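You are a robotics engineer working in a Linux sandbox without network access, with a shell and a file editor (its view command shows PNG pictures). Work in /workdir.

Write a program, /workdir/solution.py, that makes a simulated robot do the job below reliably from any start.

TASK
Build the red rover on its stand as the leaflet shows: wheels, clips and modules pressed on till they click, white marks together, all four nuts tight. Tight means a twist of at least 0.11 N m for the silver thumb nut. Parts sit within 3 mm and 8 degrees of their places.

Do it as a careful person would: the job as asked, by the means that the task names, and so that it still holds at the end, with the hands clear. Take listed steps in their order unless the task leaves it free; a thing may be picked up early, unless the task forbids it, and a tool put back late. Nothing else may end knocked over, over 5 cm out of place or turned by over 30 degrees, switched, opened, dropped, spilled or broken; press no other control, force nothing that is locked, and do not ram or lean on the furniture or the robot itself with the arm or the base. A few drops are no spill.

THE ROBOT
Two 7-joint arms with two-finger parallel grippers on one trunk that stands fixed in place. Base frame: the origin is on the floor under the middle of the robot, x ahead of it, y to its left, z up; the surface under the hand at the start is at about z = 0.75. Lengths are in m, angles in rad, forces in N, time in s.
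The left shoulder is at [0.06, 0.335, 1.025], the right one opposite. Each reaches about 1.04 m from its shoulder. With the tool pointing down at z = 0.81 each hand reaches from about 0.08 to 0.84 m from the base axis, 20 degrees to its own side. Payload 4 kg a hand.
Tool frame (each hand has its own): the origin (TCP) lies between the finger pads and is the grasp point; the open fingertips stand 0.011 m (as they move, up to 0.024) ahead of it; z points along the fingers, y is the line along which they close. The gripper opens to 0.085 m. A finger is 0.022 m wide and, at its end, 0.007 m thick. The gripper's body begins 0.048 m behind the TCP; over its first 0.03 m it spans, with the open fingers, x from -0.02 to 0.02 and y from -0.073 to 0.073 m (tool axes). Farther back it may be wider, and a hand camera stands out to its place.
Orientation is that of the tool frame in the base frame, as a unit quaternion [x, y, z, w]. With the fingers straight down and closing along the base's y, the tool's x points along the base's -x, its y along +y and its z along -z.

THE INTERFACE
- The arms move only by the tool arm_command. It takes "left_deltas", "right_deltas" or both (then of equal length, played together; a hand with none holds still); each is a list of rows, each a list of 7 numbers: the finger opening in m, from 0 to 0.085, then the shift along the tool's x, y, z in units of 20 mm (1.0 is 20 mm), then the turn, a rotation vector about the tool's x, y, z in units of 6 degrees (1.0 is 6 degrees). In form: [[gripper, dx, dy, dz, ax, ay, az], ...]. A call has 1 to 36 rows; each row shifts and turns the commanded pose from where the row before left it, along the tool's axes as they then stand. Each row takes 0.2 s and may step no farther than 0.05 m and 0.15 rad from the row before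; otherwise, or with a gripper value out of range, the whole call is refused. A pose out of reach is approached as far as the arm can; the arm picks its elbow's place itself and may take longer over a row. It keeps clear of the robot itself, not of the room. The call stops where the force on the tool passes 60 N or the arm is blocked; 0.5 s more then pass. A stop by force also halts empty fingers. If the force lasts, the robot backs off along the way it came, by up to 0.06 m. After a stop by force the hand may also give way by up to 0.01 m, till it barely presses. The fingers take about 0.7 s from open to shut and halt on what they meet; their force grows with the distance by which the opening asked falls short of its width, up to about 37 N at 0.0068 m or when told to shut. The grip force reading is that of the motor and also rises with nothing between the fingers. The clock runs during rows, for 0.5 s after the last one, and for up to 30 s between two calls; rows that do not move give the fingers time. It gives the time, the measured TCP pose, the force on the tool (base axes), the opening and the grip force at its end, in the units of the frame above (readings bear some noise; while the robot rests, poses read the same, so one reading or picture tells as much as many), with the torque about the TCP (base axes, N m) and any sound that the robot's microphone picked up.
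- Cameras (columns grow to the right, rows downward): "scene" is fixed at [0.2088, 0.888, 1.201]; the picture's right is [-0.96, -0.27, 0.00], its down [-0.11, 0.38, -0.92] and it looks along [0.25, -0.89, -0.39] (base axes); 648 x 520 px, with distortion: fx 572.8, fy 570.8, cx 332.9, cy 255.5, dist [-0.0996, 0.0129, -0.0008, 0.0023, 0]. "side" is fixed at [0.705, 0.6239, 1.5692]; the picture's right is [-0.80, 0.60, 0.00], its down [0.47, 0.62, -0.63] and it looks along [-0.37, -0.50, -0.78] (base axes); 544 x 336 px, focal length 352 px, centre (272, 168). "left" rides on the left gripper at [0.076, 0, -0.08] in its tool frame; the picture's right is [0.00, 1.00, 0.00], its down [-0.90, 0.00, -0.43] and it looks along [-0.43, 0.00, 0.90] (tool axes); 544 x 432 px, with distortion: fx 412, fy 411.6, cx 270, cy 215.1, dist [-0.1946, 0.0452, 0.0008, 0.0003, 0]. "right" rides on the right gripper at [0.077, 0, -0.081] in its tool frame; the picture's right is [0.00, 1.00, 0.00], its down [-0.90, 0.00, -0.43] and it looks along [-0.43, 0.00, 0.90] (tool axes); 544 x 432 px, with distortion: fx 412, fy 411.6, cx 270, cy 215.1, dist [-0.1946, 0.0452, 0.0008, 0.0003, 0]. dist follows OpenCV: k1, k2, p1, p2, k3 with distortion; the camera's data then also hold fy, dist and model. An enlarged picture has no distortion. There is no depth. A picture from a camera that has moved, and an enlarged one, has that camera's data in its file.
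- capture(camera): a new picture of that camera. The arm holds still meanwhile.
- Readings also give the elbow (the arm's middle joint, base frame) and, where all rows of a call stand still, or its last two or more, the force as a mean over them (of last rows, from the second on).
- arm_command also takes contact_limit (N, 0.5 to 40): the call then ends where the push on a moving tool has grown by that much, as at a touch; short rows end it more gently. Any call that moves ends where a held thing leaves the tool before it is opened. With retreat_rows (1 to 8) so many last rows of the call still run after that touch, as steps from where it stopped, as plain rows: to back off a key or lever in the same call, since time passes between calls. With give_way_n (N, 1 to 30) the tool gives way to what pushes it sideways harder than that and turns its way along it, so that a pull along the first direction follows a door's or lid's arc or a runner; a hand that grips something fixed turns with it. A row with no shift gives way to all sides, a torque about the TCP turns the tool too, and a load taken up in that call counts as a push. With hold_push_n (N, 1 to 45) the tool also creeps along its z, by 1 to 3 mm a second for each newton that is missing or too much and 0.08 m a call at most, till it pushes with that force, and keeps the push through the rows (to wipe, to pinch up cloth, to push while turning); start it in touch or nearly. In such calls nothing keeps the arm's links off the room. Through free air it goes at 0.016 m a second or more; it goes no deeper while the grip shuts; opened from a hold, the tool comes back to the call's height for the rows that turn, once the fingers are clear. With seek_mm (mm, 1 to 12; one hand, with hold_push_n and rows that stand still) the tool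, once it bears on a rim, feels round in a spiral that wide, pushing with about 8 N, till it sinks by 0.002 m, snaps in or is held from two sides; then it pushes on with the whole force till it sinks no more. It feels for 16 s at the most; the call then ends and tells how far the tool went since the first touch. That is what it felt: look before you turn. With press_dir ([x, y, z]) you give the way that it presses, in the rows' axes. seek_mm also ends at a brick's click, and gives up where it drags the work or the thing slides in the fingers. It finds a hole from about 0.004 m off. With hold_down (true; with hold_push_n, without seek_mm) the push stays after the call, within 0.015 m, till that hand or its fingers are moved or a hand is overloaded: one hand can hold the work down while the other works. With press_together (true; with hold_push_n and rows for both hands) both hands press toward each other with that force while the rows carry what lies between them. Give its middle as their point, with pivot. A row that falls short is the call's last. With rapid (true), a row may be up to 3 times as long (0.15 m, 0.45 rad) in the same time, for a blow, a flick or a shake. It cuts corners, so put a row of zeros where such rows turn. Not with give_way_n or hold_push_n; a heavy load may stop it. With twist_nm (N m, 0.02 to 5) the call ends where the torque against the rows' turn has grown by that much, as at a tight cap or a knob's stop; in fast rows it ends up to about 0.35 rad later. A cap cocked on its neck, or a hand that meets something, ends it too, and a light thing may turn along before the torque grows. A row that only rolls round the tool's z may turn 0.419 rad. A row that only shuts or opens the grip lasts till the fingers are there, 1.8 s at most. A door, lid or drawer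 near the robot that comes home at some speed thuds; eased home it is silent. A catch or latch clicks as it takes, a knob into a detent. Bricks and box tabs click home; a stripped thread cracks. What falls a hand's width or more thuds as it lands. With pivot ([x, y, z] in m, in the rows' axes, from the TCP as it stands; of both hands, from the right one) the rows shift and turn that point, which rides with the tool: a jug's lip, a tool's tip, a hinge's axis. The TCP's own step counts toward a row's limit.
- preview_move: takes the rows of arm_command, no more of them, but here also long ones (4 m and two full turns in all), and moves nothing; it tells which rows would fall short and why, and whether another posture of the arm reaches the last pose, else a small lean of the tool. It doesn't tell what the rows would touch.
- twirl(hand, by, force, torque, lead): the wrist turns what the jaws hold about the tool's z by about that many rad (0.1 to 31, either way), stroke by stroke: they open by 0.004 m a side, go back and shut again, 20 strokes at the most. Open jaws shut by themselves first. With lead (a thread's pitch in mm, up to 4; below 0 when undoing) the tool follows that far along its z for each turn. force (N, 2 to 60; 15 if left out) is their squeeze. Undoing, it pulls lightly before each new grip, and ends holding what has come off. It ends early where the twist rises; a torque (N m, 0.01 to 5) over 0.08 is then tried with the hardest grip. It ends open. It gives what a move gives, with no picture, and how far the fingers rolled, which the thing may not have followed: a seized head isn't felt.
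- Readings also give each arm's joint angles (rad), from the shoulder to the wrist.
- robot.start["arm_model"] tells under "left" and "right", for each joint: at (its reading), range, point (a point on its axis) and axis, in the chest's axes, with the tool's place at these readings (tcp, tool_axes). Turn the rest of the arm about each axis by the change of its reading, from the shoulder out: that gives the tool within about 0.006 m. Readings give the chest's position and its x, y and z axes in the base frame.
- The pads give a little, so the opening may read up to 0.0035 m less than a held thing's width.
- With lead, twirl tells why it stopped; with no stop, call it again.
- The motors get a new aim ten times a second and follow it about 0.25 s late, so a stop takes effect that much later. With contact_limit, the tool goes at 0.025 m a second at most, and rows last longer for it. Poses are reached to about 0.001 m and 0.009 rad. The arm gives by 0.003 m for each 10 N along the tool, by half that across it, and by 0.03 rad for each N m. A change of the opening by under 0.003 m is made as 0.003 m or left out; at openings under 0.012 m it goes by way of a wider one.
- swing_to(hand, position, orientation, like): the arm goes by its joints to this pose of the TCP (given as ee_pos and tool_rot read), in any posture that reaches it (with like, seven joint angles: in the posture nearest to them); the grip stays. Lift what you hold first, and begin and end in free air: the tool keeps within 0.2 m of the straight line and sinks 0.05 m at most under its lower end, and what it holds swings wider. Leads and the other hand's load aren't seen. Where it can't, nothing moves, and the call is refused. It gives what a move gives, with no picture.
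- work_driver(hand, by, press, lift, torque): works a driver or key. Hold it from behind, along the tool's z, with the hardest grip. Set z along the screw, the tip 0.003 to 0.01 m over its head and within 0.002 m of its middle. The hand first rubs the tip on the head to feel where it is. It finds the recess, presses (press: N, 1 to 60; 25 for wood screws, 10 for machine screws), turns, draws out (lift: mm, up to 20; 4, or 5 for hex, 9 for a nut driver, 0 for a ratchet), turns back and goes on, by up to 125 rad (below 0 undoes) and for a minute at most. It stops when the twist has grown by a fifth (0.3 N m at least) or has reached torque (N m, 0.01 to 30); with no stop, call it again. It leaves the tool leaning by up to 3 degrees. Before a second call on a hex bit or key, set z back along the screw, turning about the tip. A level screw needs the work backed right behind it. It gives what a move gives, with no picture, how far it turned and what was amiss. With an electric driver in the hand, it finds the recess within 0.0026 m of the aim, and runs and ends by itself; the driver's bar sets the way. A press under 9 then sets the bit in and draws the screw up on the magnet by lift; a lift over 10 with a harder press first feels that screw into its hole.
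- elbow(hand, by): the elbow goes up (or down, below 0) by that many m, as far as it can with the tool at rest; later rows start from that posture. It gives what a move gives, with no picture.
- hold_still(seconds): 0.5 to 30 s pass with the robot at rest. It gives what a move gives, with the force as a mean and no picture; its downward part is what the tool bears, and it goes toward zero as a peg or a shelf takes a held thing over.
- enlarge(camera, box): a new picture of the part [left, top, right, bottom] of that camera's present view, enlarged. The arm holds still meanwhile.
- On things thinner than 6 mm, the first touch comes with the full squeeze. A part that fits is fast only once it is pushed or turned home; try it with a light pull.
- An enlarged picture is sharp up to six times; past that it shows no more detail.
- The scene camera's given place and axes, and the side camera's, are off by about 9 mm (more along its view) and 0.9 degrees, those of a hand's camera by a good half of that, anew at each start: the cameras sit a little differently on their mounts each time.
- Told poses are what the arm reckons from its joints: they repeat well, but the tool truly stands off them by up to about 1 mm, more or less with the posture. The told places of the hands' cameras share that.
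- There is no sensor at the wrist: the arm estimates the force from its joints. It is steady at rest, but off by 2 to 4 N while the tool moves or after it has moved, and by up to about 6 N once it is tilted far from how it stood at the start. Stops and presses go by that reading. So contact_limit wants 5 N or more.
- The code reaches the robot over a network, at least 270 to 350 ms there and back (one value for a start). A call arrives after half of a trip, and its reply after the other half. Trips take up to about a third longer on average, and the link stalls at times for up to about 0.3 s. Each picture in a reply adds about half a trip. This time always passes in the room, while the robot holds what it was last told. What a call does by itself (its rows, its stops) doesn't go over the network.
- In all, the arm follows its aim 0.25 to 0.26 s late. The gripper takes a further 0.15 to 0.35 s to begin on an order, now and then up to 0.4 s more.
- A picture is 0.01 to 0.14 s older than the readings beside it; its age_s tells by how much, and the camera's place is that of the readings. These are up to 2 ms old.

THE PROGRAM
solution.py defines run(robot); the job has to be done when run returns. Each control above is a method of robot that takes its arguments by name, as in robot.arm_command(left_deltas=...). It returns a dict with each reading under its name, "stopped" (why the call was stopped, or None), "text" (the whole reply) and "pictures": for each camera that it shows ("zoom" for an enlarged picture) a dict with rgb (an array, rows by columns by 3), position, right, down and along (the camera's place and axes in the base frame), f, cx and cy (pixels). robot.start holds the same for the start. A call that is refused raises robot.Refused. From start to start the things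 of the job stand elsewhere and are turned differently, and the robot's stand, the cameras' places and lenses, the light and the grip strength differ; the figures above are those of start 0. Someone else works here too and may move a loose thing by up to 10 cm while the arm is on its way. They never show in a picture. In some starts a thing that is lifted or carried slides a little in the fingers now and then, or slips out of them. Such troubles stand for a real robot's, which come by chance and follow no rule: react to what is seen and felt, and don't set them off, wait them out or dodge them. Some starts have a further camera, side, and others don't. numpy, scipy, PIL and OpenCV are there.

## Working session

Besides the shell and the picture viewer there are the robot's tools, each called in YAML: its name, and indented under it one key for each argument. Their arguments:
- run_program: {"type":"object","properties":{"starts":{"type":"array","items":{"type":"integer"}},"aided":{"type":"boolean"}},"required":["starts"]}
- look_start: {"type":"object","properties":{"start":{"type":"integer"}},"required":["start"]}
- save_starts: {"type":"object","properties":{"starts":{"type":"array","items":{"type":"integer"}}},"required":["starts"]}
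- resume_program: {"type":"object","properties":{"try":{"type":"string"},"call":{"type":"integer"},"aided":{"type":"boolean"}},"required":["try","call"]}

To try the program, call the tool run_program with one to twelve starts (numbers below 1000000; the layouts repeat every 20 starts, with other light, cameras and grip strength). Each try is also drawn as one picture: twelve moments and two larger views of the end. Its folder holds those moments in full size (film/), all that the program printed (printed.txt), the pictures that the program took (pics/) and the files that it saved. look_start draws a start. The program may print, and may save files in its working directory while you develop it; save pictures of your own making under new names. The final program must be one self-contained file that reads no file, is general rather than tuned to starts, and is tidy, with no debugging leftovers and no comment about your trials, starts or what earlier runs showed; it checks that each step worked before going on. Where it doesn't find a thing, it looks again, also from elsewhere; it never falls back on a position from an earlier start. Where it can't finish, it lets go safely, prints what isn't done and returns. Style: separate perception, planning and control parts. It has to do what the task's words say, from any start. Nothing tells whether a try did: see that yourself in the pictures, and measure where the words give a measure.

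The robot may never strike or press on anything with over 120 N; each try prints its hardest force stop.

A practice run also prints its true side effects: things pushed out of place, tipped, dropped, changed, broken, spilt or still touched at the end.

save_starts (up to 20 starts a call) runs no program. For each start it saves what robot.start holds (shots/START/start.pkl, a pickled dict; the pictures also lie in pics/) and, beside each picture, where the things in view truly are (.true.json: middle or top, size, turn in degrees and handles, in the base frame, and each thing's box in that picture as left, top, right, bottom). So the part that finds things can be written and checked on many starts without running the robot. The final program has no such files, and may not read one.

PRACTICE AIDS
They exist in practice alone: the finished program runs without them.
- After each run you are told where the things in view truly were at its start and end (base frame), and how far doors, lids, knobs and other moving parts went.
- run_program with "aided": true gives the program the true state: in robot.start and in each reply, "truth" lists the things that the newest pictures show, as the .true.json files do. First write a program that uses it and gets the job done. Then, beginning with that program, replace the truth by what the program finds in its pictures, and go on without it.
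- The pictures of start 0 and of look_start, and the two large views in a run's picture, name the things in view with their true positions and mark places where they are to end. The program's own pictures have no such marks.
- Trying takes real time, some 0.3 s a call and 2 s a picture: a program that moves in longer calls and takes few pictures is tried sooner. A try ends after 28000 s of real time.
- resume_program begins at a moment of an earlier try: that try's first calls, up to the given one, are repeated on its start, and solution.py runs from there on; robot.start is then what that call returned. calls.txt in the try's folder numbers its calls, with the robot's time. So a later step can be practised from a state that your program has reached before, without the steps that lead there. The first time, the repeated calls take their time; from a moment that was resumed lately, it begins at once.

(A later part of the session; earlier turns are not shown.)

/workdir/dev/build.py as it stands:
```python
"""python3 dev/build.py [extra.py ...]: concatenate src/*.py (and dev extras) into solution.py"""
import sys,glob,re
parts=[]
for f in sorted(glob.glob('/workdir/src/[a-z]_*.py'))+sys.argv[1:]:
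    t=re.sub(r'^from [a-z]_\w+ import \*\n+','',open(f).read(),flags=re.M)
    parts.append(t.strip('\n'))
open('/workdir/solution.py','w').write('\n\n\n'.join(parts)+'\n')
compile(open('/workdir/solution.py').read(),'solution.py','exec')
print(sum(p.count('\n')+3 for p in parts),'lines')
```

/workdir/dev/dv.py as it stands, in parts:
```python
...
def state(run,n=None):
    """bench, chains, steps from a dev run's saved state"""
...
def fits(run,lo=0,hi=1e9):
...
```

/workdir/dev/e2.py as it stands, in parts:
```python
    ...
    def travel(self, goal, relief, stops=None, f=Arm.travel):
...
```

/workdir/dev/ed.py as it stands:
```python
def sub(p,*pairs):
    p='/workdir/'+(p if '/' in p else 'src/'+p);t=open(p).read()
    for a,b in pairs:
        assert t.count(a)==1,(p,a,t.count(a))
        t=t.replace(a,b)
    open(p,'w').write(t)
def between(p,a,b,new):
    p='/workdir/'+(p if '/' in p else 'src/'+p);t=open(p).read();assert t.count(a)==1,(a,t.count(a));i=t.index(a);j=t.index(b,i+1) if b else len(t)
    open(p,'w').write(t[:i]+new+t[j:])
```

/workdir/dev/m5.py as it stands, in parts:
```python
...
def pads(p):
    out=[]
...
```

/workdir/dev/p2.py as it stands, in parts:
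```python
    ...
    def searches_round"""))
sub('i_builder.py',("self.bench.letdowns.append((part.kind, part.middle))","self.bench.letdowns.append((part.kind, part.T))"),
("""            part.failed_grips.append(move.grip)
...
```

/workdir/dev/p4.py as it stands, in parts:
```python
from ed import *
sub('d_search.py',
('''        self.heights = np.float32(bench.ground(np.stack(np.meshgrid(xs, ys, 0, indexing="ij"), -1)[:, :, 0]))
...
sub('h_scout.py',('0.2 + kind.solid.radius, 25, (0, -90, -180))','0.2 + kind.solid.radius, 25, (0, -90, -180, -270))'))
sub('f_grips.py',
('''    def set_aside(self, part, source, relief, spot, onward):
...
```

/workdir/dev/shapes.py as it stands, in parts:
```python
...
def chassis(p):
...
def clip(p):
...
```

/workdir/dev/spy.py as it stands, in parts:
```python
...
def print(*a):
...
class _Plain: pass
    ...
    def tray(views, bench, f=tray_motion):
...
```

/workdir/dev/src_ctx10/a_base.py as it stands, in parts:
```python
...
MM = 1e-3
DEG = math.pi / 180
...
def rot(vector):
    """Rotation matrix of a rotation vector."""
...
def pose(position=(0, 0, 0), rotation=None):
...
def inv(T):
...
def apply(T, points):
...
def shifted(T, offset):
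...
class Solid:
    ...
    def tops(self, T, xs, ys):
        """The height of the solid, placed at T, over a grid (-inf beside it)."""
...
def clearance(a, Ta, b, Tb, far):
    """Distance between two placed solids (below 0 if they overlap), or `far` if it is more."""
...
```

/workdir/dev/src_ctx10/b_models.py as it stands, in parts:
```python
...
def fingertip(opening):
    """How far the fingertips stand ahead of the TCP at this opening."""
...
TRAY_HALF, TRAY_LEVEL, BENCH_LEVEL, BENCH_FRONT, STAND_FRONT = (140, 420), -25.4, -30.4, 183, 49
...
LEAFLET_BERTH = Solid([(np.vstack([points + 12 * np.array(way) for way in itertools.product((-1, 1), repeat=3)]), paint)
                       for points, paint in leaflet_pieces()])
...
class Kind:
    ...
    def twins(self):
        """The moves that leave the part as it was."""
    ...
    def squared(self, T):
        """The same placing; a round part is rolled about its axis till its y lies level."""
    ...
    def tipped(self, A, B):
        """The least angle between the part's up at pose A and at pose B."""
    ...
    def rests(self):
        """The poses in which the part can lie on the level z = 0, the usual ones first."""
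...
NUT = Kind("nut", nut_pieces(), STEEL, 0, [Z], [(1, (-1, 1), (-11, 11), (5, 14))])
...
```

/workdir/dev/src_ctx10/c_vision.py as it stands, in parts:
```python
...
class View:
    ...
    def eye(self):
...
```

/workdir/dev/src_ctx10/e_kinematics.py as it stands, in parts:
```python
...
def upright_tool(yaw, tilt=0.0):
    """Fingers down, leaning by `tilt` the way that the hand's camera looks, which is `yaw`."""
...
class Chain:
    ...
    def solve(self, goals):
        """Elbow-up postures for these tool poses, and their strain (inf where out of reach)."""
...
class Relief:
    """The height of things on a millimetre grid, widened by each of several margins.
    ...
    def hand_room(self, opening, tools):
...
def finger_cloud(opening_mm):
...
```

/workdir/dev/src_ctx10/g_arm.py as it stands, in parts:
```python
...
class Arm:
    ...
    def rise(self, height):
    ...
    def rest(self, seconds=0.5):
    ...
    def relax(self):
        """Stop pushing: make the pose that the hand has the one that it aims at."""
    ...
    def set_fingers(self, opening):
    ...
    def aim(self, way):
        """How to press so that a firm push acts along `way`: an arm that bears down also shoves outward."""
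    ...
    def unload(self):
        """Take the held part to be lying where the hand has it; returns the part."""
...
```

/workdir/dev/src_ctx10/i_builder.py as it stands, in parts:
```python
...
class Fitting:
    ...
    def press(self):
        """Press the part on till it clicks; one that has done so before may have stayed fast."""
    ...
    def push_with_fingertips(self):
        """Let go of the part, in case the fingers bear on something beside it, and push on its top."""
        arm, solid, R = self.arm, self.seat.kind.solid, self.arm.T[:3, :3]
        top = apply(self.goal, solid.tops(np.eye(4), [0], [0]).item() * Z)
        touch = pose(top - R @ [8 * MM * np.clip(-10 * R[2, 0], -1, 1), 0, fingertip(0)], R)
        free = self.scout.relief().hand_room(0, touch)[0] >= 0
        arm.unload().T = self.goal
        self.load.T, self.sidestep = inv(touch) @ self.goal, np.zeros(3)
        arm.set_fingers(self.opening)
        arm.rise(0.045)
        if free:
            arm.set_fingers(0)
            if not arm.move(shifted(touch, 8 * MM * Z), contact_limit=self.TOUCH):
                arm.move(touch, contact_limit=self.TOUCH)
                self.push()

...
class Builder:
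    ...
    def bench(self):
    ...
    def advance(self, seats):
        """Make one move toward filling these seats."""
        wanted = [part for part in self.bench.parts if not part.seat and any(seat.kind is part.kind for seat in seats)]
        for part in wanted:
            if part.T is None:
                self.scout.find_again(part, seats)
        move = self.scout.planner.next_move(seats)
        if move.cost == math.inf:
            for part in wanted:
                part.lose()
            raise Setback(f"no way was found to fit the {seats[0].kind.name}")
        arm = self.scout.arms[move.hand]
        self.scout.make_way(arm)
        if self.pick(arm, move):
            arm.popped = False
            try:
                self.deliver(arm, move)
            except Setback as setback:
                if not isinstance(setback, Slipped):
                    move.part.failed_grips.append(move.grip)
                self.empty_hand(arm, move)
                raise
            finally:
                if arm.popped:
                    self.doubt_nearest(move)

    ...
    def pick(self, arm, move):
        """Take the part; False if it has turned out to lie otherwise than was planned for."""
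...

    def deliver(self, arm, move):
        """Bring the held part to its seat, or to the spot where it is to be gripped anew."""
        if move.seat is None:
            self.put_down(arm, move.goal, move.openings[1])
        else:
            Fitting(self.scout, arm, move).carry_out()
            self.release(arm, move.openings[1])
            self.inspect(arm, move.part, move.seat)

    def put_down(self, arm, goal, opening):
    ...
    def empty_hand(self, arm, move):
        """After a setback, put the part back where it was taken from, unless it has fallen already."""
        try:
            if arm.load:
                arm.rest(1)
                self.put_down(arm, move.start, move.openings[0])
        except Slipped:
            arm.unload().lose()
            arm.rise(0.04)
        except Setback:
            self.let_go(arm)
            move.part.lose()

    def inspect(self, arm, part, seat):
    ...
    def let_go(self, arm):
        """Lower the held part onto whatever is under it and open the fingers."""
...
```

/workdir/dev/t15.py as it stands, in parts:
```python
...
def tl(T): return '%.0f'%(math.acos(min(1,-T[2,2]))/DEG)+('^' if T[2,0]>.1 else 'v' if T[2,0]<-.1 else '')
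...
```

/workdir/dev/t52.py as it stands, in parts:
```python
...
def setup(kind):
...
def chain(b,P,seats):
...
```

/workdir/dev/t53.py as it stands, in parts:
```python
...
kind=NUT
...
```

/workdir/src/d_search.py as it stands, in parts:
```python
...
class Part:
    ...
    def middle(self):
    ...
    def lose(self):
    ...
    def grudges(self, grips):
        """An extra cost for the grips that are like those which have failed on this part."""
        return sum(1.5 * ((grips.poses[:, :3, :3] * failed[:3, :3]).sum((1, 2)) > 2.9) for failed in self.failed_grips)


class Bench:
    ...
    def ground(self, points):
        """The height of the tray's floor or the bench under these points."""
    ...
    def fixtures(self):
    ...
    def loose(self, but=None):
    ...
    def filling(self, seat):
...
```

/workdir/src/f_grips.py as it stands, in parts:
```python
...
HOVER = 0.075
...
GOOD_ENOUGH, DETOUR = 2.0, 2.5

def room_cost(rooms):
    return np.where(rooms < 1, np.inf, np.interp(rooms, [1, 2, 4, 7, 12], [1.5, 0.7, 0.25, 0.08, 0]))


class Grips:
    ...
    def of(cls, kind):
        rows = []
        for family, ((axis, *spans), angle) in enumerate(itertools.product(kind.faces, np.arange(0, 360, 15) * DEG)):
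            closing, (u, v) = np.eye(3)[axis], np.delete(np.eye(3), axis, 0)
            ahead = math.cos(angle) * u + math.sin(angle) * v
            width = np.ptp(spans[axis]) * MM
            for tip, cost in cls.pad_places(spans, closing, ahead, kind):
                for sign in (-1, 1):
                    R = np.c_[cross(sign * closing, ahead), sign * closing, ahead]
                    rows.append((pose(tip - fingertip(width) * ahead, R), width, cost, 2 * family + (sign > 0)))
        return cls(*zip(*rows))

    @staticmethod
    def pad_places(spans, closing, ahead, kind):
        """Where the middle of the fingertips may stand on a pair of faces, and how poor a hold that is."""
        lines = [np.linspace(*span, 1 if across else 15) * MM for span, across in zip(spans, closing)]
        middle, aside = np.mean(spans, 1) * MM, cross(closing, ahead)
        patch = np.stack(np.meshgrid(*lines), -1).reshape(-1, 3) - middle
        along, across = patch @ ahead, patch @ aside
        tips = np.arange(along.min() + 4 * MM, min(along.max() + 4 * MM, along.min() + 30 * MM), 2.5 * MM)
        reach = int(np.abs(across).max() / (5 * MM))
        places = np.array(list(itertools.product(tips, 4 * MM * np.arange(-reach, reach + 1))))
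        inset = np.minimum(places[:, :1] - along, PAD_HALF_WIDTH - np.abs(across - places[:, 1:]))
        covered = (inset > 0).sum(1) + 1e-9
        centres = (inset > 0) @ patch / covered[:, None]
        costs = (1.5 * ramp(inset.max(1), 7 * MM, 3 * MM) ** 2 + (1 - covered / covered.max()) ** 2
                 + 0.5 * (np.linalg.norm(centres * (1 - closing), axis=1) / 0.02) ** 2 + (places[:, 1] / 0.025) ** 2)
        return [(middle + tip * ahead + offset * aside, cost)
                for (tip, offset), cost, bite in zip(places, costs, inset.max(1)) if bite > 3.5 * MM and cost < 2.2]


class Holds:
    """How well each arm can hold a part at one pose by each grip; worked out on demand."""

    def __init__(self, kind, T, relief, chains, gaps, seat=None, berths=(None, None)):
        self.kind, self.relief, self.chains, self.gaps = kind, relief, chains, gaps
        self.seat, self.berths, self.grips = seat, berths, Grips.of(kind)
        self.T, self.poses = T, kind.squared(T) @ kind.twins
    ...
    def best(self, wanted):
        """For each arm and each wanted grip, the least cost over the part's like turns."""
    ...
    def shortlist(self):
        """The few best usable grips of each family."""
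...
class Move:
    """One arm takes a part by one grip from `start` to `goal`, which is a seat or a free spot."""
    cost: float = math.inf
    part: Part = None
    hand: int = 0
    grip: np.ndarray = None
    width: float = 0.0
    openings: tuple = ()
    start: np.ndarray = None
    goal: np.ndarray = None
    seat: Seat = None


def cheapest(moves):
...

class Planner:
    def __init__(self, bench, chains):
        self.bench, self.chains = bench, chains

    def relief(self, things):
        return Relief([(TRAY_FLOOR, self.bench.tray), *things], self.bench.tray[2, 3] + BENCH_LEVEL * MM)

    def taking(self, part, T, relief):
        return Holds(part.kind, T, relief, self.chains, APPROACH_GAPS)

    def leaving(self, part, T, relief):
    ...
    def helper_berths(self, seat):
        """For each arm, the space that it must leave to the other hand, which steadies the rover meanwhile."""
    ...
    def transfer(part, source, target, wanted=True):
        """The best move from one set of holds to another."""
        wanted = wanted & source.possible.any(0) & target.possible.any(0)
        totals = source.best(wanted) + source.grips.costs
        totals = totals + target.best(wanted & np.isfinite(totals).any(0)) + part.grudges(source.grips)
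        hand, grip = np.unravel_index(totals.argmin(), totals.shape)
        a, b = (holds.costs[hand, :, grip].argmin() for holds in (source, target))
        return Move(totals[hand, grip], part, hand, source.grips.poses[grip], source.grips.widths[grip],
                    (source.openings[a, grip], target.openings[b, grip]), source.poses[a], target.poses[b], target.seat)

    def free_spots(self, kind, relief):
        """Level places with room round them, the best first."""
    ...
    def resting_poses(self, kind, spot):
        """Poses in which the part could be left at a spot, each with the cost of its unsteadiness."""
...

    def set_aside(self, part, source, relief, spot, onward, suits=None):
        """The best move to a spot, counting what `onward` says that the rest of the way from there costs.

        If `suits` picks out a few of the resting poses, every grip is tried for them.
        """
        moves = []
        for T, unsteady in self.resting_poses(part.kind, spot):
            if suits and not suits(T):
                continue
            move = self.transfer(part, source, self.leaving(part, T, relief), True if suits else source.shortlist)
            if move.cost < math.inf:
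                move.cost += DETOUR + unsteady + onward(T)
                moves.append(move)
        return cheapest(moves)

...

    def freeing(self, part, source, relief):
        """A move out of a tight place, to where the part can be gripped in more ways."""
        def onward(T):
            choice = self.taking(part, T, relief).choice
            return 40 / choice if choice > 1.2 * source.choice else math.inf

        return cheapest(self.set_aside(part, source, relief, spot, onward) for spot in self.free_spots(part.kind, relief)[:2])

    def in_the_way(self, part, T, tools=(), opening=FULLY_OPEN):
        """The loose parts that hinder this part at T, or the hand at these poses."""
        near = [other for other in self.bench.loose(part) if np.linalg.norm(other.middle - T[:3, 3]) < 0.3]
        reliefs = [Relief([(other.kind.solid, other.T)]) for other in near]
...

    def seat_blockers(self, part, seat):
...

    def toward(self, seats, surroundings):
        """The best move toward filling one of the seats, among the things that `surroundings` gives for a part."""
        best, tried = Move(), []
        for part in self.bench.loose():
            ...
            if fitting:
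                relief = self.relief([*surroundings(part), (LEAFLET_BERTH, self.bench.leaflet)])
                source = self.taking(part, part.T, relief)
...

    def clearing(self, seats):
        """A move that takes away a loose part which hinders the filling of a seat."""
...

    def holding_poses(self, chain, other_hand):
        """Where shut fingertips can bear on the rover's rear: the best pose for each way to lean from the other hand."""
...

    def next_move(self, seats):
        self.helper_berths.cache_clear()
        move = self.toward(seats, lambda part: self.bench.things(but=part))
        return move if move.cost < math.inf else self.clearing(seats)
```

```bash
cd /workdir/dev; export OMP_NUM_THREADS=1; cat > p5.py <<'E'
from ed import *
sub('f_grips.py',
('''            for tip, cost in cls.pad_places(spans, closing, ahead, kind):''','''            for tip, cost in cls.pad_places(spans, closing, ahead, kind.solid.radius < 0.02):'''),
('''    def pad_places(spans, closing, ahead, kind):
        """Where the middle of the fingertips may stand on a pair of faces, and how poor a hold that is."""
''','''    def pad_places(spans, closing, ahead, small):
        """Where the middle of the fingertips may stand on a pair of faces, and how poor a hold that is.

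        A small part may also be held by a corner of the pads.
        """
'''),
('reach = int(np.abs(across).max() / (5 * MM))','reach = max(int(np.abs(across).max() / (5 * MM)), 2 * small)'),
('''    """One arm takes a part by one grip from `start` to `goal`, which is a seat or a free spot."""''',
'''    """One arm takes a part by one grip from `start` to `goal`, which is a seat or a free spot.

    With no `width` to hold, the part is drawn along under the shut fingertips.
    """'''),
('''def room_cost(rooms):''','''def fingertips_on(point, R):
    """The pose, turned as R, in which the lowest place of the shut fingertips bears on a point."""
    return pose(point - R @ [8 * MM * np.clip(-10 * R[2, 0], -1, 1), 0, fingertip(0)], R)


def room_cost(rooms):'''),
('''    def in_the_way(self, part''','''    def slides(self, part):
        """The level shifts by which a part can slide from where it lies, the farthest for each direction."""
        solid, lifted = part.kind.solid, shifted(part.T, 1.5 * MM * Z)
        others = self.bench.things(but=part)
        least = [min(0, clearance(solid, lifted, *other, MM) - MM) for other in others]

        def free(shift):
            x, y, _ = apply(inv(self.bench.tray), part.middle + shift)
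            return x < BENCH_FRONT * MM - 0.02 and abs(y) < 0.57 and all(
                clearance(solid, shifted(lifted, shift), *other, MM) >= gap for other, gap in zip(others, least))

        ways = [self.bench.tray[:3, :3] @ rot(angle * DEG * Z) @ X for angle in range(0, 360, 30)]
        paths = [list(itertools.takewhile(free, np.arange(5, 71, 5)[:, None] * MM * way)) for way in ways]
        return [path[-3:][0] for path in paths if len(path) > 4]

    def dragging(self, part):
        """A move that draws a part which cannot be taken where it lies to where it can be gripped in more ways."""
        relief, skin = self.surroundings(part), apply(part.T, part.kind.solid.skin(2 * MM))
        top = skin[np.argmax(skin[:, 2] - 0.1 * np.linalg.norm((skin - part.middle)[:, :2], axis=1))]
        tools = np.array([fingertips_on(top, upright_tool(yaw * DEG, tilt * DEG))
                          for tilt in range(-15, 46, 15) for yaw in range(0, 360, 15)])
        hovers = [shifted(T, HOVER * Z) for T in tools]
        strains = np.array([np.maximum(chain.solve(tools)[1], chain.solve(hovers)[1]) for chain in self.chains])
        choice, moves = self.taking(part, part.T, relief).choice, []
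        for shift in self.slides(part):
            rooms = np.min([relief.hand_room(0, pose(share * shift) @ tools) for share in np.linspace(0, 1, 8)], 0)
            costs = strains + room_cost(rooms) + 4 * (1 + tools[:, 2, 2]) + part.grudges(inv(part.T) @ tools)
            hand, index = np.unravel_index(costs.argmin(), costs.shape)
            goal = shifted(part.T, shift)
            if costs.min() < math.inf and (wider := self.taking(part, goal, relief).choice) > 1.2 * choice:
                moves.append(Move(costs.min() + 40 / wider, part, hand, inv(part.T) @ tools[index], 0, (0, 0), part.T, goal))
        return cheapest(moves)

    def in_the_way(self, part'''),
('''    def taking(self, part, T, relief):''','''    def surroundings(self, part, tidied=False):
        """The relief round a part that is being moved; if `tidied`, as it would be without the other loose parts."""
        things = self.bench.fixtures() if tidied else self.bench.things(but=part)
        return self.relief([*things, (LEAFLET_BERTH, self.bench.leaflet)])

    def taking(self, part, T, relief):'''),
('''    def toward(self, seats, surroundings):
        """The best move toward filling one of the seats, among the things that `surroundings` gives for a part."""''',
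'''    def toward(self, seats, tidied=False):
        """The best move toward filling one of the seats."""'''),
('relief = self.relief([*surroundings(part), (LEAFLET_BERTH, self.bench.leaflet)])','relief = self.surroundings(part, tidied)'),
('part.grudges(source.grips)','part.grudges(source.grips.poses)'))
between('f_grips.py','    def clearing(self, seats):','    def holding_poses','''    def blockers(self, seats):
        """The loose parts that hinder the filling of these seats."""
        blockers = [other for seat in seats for part in self.bench.loose() if part.kind is seat.kind
                    for other in self.seat_blockers(part, seat)]
        wish = self.toward(seats, tidied=True)
        if wish.cost < math.inf:
            for T, opening in zip((wish.start, wish.goal), wish.openings):
                blockers += self.in_the_way(wish.part, T, [T @ wish.grip], opening)
        return list(dict.fromkeys(blockers))

    def clearing(self, part):
        """A move that takes a part well away from where it lies and from the rover."""
        relief = self.surroundings(part)
        source = self.taking(part, part.T, relief)
        moves = (self.set_aside(part, source, relief, spot, lambda T: part.kind.tipped(T, part.T))
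                 for spot in self.free_spots(part.kind, relief)
                 if all(np.linalg.norm(spot - point) > 0.12 for point in (part.middle, self.bench.chassis[:3, 3])))
        return first_possible(moves)

''')
between('f_grips.py','    def next_move(self, seats):',None,'''    def next_move(self, seats):
        self.helper_berths.cache_clear()
        move = self.toward(seats)
        if move.cost < math.inf:
            return move
        blockers = self.blockers(seats)
        stuck = [part for part in self.bench.loose() if any(seat.kind is part.kind for seat in seats)]
        return first_possible(itertools.chain(map(self.clearing, blockers), map(self.dragging, stuck + blockers)))
''')
sub('f_grips.py',('''class Planner:
''','''def first_possible(moves):
    return next((move for move in moves if move.cost < math.inf), Move())


class Planner:
'''))
sub('d_search.py',('((grips.poses[:, :3, :3] * failed','((grips[:, :3, :3] * failed'),
('"""An extra cost for the grips that are like','"""An extra cost for the grips (tool poses in the part\'s frame) that are like'),
(' those which have failed on this part."""',' those which have failed on it."""'))
sub('i_builder.py',
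('''        arm, solid, R = self.arm, self.seat.kind.solid, self.arm.T[:3, :3]
        top = apply(self.goal, solid.tops(np.eye(4), [0], [0]).item() * Z)
        touch = pose(top - R @ [8 * MM * np.clip(-10 * R[2, 0], -1, 1), 0, fingertip(0)], R)
''','''        arm, height = self.arm, self.seat.kind.solid.tops(np.eye(4), [0], [0]).item()
        touch = fingertips_on(apply(self.goal, height * Z), arm.T[:3, :3])
'''),
('''        if self.pick(arm, move):
            arm.popped = False
''','''        if not move.width:
            self.drag(arm, move)
        elif self.pick(arm, move):
            arm.popped = False
'''),
('''    def deliver(self, arm, move):''','''    def drag(self, arm, move):
        """Draw the part along under the fingertips; where it ends up has to be seen anew."""
        tool = move.start @ move.grip
        move.part.failed_grips.append(move.grip)
        arm.set_fingers(0)
        arm.travel(shifted(tool, HOVER * Z), self.scout.relief())
        if not arm.move(shifted(tool, 0.015 * Z)) and arm.move(shifted(tool, -6 * MM * Z), contact_limit=self.TOUCH):
            arm.press(arm.aim(-Z), self.TOUCH, 3)
            arm.move(shifted(arm.T, (move.goal - move.start)[:3, 3]), contact_limit=2 * self.TOUCH)
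            arm.relax()
        arm.rise(HOVER)
        move.part.lose()

    def deliver(self, arm, move):'''),
('''        """After a setback, put the part back where it was taken from, unless it has fallen already."""
        try:
            if arm.load:
                arm.rest(1)
                self.put_down(arm, move.start, move.openings[0])
        except Slipped:
            arm.unload().lose()
            arm.rise(0.04)
        except Setback:
            self.let_go(arm)
            move.part.lose()
''','''        """After a setback, put the part back where it was taken from, unless it has fallen, to be looked at anew."""
        if not arm.load:
            return
        try:
            arm.rest(1)
            self.put_down(arm, move.start, move.openings[0])
        except Slipped:
            arm.unload()
            arm.rise(0.04)
        except Setback:
            self.let_go(arm)
        move.part.lose()
'''))
E
python3 p5.py; python3 build.py; python3 t53.py | head -6; cat > t54.py <<'E'
import sys;args=sys.argv[1:];sys.argv=['',"026_start113",'1']
from t52 import *
for run,name in (('026_start109','spacer'),('026_start110','nut'),('026_start113','clip'),('026_start108','wheel')):
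    b,chains,steps=state(run);P=Planner(b,chains);kind=KINDS[name];t=time.time()
    part=next(p for p in b.parts if p.kind is kind and not p.seat)
    part.T=pose([.552,-.067,.755]) if name=='wheel' else [f for f in fits(run) if f[0]=='close' and f[3] and f[3][-1][0] is kind][-1][3][-1][1]
    seats=[s for st in steps for s in st if s.kind is kind and not b.filling(s)];m=P.dragging(part)
    print(run,m.cost,m.cost<np.inf and (m.goal-m.start)[:3,3]/MM,'%.0fs'%(time.time()-t),chain(b,P,seats),'%.0fs'%(time.time()-t),flush=True)
E
python3 t54.py
```

```text
2681 lines
[0.415, 0.12, 0.755] 16 ['0', '15^', '15v', '30^', '30v', '45^', '45v', '60^']
['FAIL']
[0.634, 0.201, 0.75] 16 ['0', '15^', '15v', '30^', '30v', '45^', '45v', '60^']
['FAIL']
[0.35, -0.25, 0.755] 16 ['0', '15^', '15v', '30^', '30v', '45^', '45v', '60^']
['FAIL']
026_start109 inf False 3s ['FAIL'] 6s
026_start110 inf False 2s ['FAIL'] 3s
026_start113 inf False 4s ['*R5.9 w26 45^>45v[1. 0. 0.]', '*L10.0 w28 45^>45v[ 0. -1.  0.]', 'L4.5 w12 45v>45^'] 23s
026_start108 inf False 2s ['R1.8 w56 30v>60^'] 3s
```

```bash
cd /workdir/dev; export OMP_NUM_THREADS=1; cat > t55.py <<'E'
import sys;args=sys.argv[1:];sys.argv=['',"026_start113",'1']
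from t52 import *
run,name='026_start109','spacer'
b,chains,steps=state(run);P=Planner(b,chains);kind=KINDS[name];t=time.time()
part=next(p for p in b.parts if p.kind is kind and not p.seat)
part.T=[f for f in fits(run) if f[0]=='close' and f[3] and f[3][-1][0] is kind][-1][3][-1][1]
print(part.middle,P.slides(part))
print([(clearance(kind.solid,shifted(part.T,1.5*MM*Z),s,w,MM)) for s,w in b.things(but=part)])
kind=NUT;b,P,seats,part=setup(kind);part.T=shifted(kind.rests[1],[.415,.12,.755]);relief=P.surroundings(part);src=P.taking(part,part.T,relief)
tot=src.best(src.possible.any(0)).min(0)
T=shifted(kind.rests[3],[.415,.12,.755]);print(T)
for g in np.flatnonzero(np.isfinite(tot)):
    if src.grips.families[g]%2==0:
        tools=kind.squared(T)@kind.twins@src.grips.poses[g];ok=(tools[:,2,2]<-.45)&(np.abs(tools[:,2,1])<.1)
        print(tl(src.tools[0,g]),np.round(src.grips.costs[g],2),[(tl(t),round(apply(t,finger_cloud(22))[:,2].min()/MM-755,1),relief.hand_room(.03,t)[0]) for t in tools[ok]])
E
python3 t55.py
```

```text
[ 0.484 -0.035  0.761] [array([-0.06, -0.  ,  0.  ]), array([ 0.03,  0.  , -0.  ]), array([ 0.03 ,  0.018, -0.   ]), array([ 0.03 ,  0.052, -0.   ]), array([-0.  ,  0.06, -0.  ]), array([-0.03 ,  0.052, -0.   ]), array([-0.052,  0.03 ,  0.   ])]
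[0.001, 0.001, 0.001, 0.001, 0.001, 0.001, 0.001, 0.001, 0.001, 0.001, 0.001, np.float64(-0.00018044631568325809), 0.001, 0.001, 0.001, 0.001, 0.001, 0.001, 0.001, 0.001, 0.001, 0.001, 0.001, 0.001, 0.001, 0.001, 0.001, 0.001, 0.001]
[[ 0.854  0.354  0.383  0.412]
 [ 0.354  0.146 -0.924  0.126]
 [-0.383  0.924  0.     0.766]
 [ 0.     0.     0.     1.   ]]
45v 1.19 [('45^', np.float64(-2.6), np.int64(-1))]
30v 1.18 [('60^', np.float64(-1.9), np.int64(-1))]
30v 1.25 [('60^', np.float64(-5.4), np.int64(-1))]
30v 0.32 [('60^', np.float64(-6.6), np.int64(-1))]
15v 1.2 []
15v 1.17 []
15v 1.2 []
15v 1.38 []
15v 0.52 []
0 1.24 []
0 1.16 []
0 1.14 []
0 1.16 []
0 1.24 []
0 1.02 []
0 0.12 []
0 0.1 []
0 0.12 []
0 1.02 []
15^ 1.38 []
15^ 1.2 []
15^ 1.17 []
15^ 1.2 []
15^ 0.52 []
30^ 1.25 [('60v', np.float64(-5.4), np.int64(-1))]
30^ 1.18 [('60v', np.float64(-1.9), np.int64(-1))]
30^ 0.32 [('60v', np.float64(-6.6), np.int64(-1))]
45^ 1.19 [('45v', np.float64(-2.6), np.int64(-1))]
60^ 1.05 [('30v', np.float64(0.6), np.int64(1))]
```

```bash
cd /workdir/dev; export OMP_NUM_THREADS=1; cat > t55.py <<'E'
import sys;args=sys.argv[1:];sys.argv=['',"026_start113",'1']
from t52 import *
run,name='026_start109','spacer'
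b,chains,steps=state(run);self=P=Planner(b,chains);kind=KINDS[name];t=time.time()
part=next(p for p in b.parts if p.kind is kind and not p.seat)
part.T=[f for f in fits(run) if f[0]=='close' and f[3] and f[3][-1][0] is kind][-1][3][-1][1]
relief, skin = self.surroundings(part), apply(part.T, part.kind.solid.skin(2 * MM))
top = skin[np.argmax(skin[:, 2] - 0.1 * np.linalg.norm((skin - part.middle)[:, :2], axis=1))]
tools = np.array([fingertips_on(top, upright_tool(yaw * DEG, tilt * DEG)) for tilt in range(-15, 46, 15) for yaw in range(0, 360, 15)])
print(top,relief.hand_room(0,tools).reshape(5,-1));print(P.taking(part,part.T,relief).choice)
print([P.taking(part,shifted(part.T,s),relief).choice for s in P.slides(part)])
print(np.isfinite(chains[0].solve(tools)[1]).reshape(5,-1)*1)
E
python3 t55.py
```

```text
[ 0.484 -0.034  0.767] [[-1 -1 -1 -1 -1 -1 -1 -1 -1 -1 -1 -1 -1 -1 -1 -1 -1 -1 -1 -1 -1 -1 -1 -1]
 [-1 -1 -1 -1 -1 -1 -1 -1 -1 -1 -1 -1 -1 -1 -1 -1 -1 -1 -1 -1 -1 -1 -1 -1]
 [-1 -1 -1 -1 -1 -1 -1 -1 -1 -1 -1 -1 -1 -1 -1 -1 -1 -1 -1 -1 -1 -1 -1 -1]
 [-1 -1 -1 -1 -1 -1 -1 -1 -1 -1 -1 -1 -1 -1 -1 -1 -1 -1 -1 -1 -1 -1 -1 -1]
 [-1 -1 -1 -1 -1 -1 -1 -1 -1 -1 -1 -1 -1 -1 -1 -1 -1 -1 -1 -1 -1 -1 -1 -1]]
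0
[64, 8, 60, 68, 76, 76, 76]
[[1 1 0 0 1 1 1 1 1 1 1 1 1 1 1 1 1 1 1 1 1 1 1 1]
 [1 1 0 0 1 1 1 1 1 1 1 1 1 1 1 1 1 1 1 1 1 1 1 1]
 [1 1 0 1 1 1 1 1 1 1 1 1 1 1 1 1 1 1 1 1 1 1 1 1]
 [1 1 1 1 1 1 1 1 1 1 1 1 1 1 1 1 1 1 1 1 1 1 1 1]
 [1 1 0 1 1 1 1 1 1 1 1 1 0 0 0 0 0 1 1 1 1 1 1 1]]
```

```bash
cd /workdir/dev; export OMP_NUM_THREADS=1; cat > p6.py <<'E'
from ed import *
between('f_grips.py','def fingertips_on(point, R):','def room_cost','''def fingertips_on(point, R, offset):
    """The pose, turned as R, in which the shut fingertips bear on a point so far along x from their middle."""
    return pose(point - R @ [offset, 0, fingertip(0)], R)


''')
sub('i_builder.py',('''        arm, height = self.arm, self.seat.kind.solid.tops(np.eye(4), [0], [0]).item()
        touch = fingertips_on(apply(self.goal, height * Z), arm.T[:3, :3])
''','''        arm, R, height = self.arm, self.arm.T[:3, :3], self.seat.kind.solid.tops(np.eye(4), [0], [0]).item()
        touch = fingertips_on(apply(self.goal, height * Z), R, 8 * MM * np.clip(-10 * R[2, 0], -1, 1))
'''))
between('f_grips.py','    def set_aside(self, part','    def freeing(self','''    def set_aside(self, part, source, relief, places, onward, any_grip=False):
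        """The best move to one of these (pose, cost) places, with what `onward` says that the rest of the way costs."""
        moves = []
        for T, unsteady in places:
            move = self.transfer(part, source, self.leaving(part, T, relief), any_grip or source.shortlist)
            if move.cost < math.inf:
                move.cost += DETOUR + unsteady + onward(T)
                moves.append(move)
        return cheapest(moves)

    def staged(self, part, source, target, relief):
        """The first of two moves that bring the part to its seat."""
        def onward(T):
            return self.transfer(part, self.taking(part, T, relief), target, target.shortlist).cost

        best = Move()
        for spot in self.free_spots(part.kind, relief) if source.shortlist.any() and target.shortlist.any() else ():
            best = cheapest([best, self.set_aside(part, source, relief, self.resting_poses(part.kind, spot), onward)])
            if best.cost < DETOUR + 2.5 * GOOD_ENOUGH:
                break
        return best

    def righting(self, part, source, relief):
        """A move that brings an overturned part nearer to its usual way of lying; it may be let go just over the ground."""
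        def overturned(T):
            return part.kind.tipped(T, part.kind.rests[0])

        places = [(shifted(T, drop * Z), unsteady + drop / (2 * MM)) for spot in self.free_spots(part.kind, relief)[:3]
                  for T, unsteady in self.resting_poses(part.kind, spot) for drop in (0, 3.5 * MM)
                  if overturned(T) < overturned(part.T) - 30 * DEG]
        return self.set_aside(part, source, relief, places, overturned, any_grip=True)

''')
sub('f_grips.py',
('''        return cheapest(self.set_aside(part, source, relief, spot, onward) for spot in self.free_spots(part.kind, relief)[:2])
''','''        places = [place for spot in self.free_spots(part.kind, relief)[:2] for place in self.resting_poses(part.kind, spot)]
        return self.set_aside(part, source, relief, places, onward)
'''),
('''        moves = (self.set_aside(part, source, relief, spot, lambda T: part.kind.tipped(T, part.T))
                 for spot in self.free_spots(part.kind, relief)
                 if all(np.linalg.norm(spot - point) > 0.12 for point in (part.middle, self.bench.chassis[:3, 3])))
        return first_possible(moves)
''','''        spots = [spot for spot in self.free_spots(part.kind, relief)
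                 if all(np.linalg.norm(spot - point) > 0.12 for point in (part.middle, self.bench.chassis[:3, 3]))]
        return first_possible(self.set_aside(part, source, relief, self.resting_poses(part.kind, spot),
                                             lambda T: part.kind.tipped(T, part.T)) for spot in spots)
'''))
between('f_grips.py','    def dragging(self, part):','    def in_the_way','''    @staticmethod
    def touches(part):
        """Poses in which the shut fingertips bear on the top of a part, and how poor a hold on it each is."""
        skin = apply(part.T, part.kind.solid.skin(2 * MM))
        top = skin[np.argmax(skin[:, 2] - 0.1 * np.linalg.norm((skin - part.middle)[:, :2], axis=1))]
        options = np.array(list(itertools.product(range(0, 360, 15), (-15, 0, 8, 15, 25, 40), (-8, 0, 8))))
        tools = np.array([fingertips_on(top, upright_tool(yaw * DEG, tilt * DEG), x * MM) for yaw, tilt, x in options])
        clear = Relief([(part.kind.solid, part.T)]).hand_room(0, pose(2.5 * MM * Z) @ tools) >= 0
        return tools[clear], (np.abs(options[clear]) @ [0, 0.03, 0.03] + part.grudges(inv(part.T) @ tools[clear]))

    def dragging(self, part):
        """A move that draws a part which cannot be taken where it lies to where it can be gripped in more ways."""
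        relief, (tools, costs) = self.surroundings(part), self.touches(part)
        costs = costs + np.array([np.maximum(chain.solve(tools)[1], chain.solve(pose(HOVER * Z) @ tools)[1])
                                  for chain in self.chains])
        choice, moves = self.taking(part, part.T, relief).choice, []
        for shift in self.slides(part):
            rooms = np.min([relief.hand_room(0, pose(share * shift) @ tools) for share in np.linspace(0, 1, 8)], 0)
            totals, goal = costs + room_cost(rooms), shifted(part.T, shift)
            hand, index = np.unravel_index(totals.argmin(), totals.shape)
            if totals.min() < math.inf and (wider := self.taking(part, goal, relief).choice) > 1.2 * choice:
                moves.append(Move(totals.min() + 40 / wider, part, hand, inv(part.T) @ tools[index], 0, (0, 0), part.T, goal))
        return cheapest(moves)

''')
E
python3 p6.py; python3 build.py; python3 t53.py | head -6;python3 t54.py
```

```text
2684 lines
[0.415, 0.12, 0.755] 16 ['0', '15^', '15v', '30^', '30v', '45^', '45v', '60^']
['*L11.7 w22 60^>30v[-1. -0.  0.]', '*R7.8 w22 30v>15^[0.7 0.  0.7]', 'R2.8 w22 45v>0']
[0.634, 0.201, 0.75] 16 ['0', '15^', '15v', '30^', '30v', '45^', '45v', '60^']
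['*L11.5 w22 60^>30v[-1. -0.  0.]', '*R7.8 w22 30v>15^[0.7 0.  0.7]', 'R2.8 w22 45v>0']
[0.35, -0.25, 0.755] 16 ['0', '15^', '15v', '30^', '30v', '45^', '45v', '60^']
['*R12.4 w22 60^>30v[-1. -0.  0.]', '*R8.1 w22 15^>30v[0.7 0.  0.7]', 'R2.8 w22 45v>0']
026_start109 1.256315789473684 [-0.073 60.    -0.037] 11s ['dragR1.3 w0 8v>8v[-0.8  0.6 -0. ]', 'L5.3 w13 45v>45^'] 24s
026_start110 inf False 3s ['FAIL'] 4s
026_start113 inf False 5s ['*R5.9 w26 45^>45v[1. 0. 0.]', '*L10.0 w28 45^>45v[ 0. -1.  0.]', 'L4.5 w12 45v>45^'] 25s
026_start108 inf False 2s ['R1.8 w56 30v>60^'] 3s
```

```bash
cd /workdir/dev; export OMP_NUM_THREADS=1; python3 -c "
from ed import *
sub('f_grips.py',('kind.solid.radius < 0.02','kind.solid.radius < 0.015'))"; python3 build.py; cat > t55.py <<'E'
import sys;args=sys.argv[1:];sys.argv=['',"026_start113",'1']
from t52 import *
run,name='026_start110','nut'
b,chains,steps=state(run);self=P=Planner(b,chains);kind=KINDS[name];t=time.time()
part=next(p for p in b.parts if p.kind is kind and not p.seat)
part.T=[f for f in fits(run) if f[0]=='close' and f[3] and f[3][-1][0] is kind][-1][3][-1][1]
relief=P.surroundings(part);tools,c=P.touches(part)
print(len(tools),np.unique(relief.hand_room(0,tools),return_counts=True),apply(inv(b.leaflet),part.middle),apply(inv(b.tray),part.middle));print(P.taking(part,part.T,relief).choice)
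print(P.slides(part),[P.taking(part,shifted(part.T,s),relief).choice for s in P.slides(part)])
print(np.unique(P.relief(b.things(but=part)).hand_room(0,tools),return_counts=True))
E
python3 t55.py
```

```text
2684 lines
368 (array([-1]), array([368])) [ 0.011 -0.221  0.007] [-0.162 -0.3   -0.023]
0
[array([ 0.  , -0.03,  0.  ]), array([ 0.06,  0.  , -0.  ]), array([ 0.052,  0.03 , -0.   ]), array([ 0.03 ,  0.052, -0.   ]), array([-0.  ,  0.06, -0.  ])] [0, 0, 12, 16, 14]
(array([-4, -3, -2, -1,  0,  1,  2,  4,  7]), array([ 57,   2,   3,  53,   7,  29,  55, 123,  39]))
```

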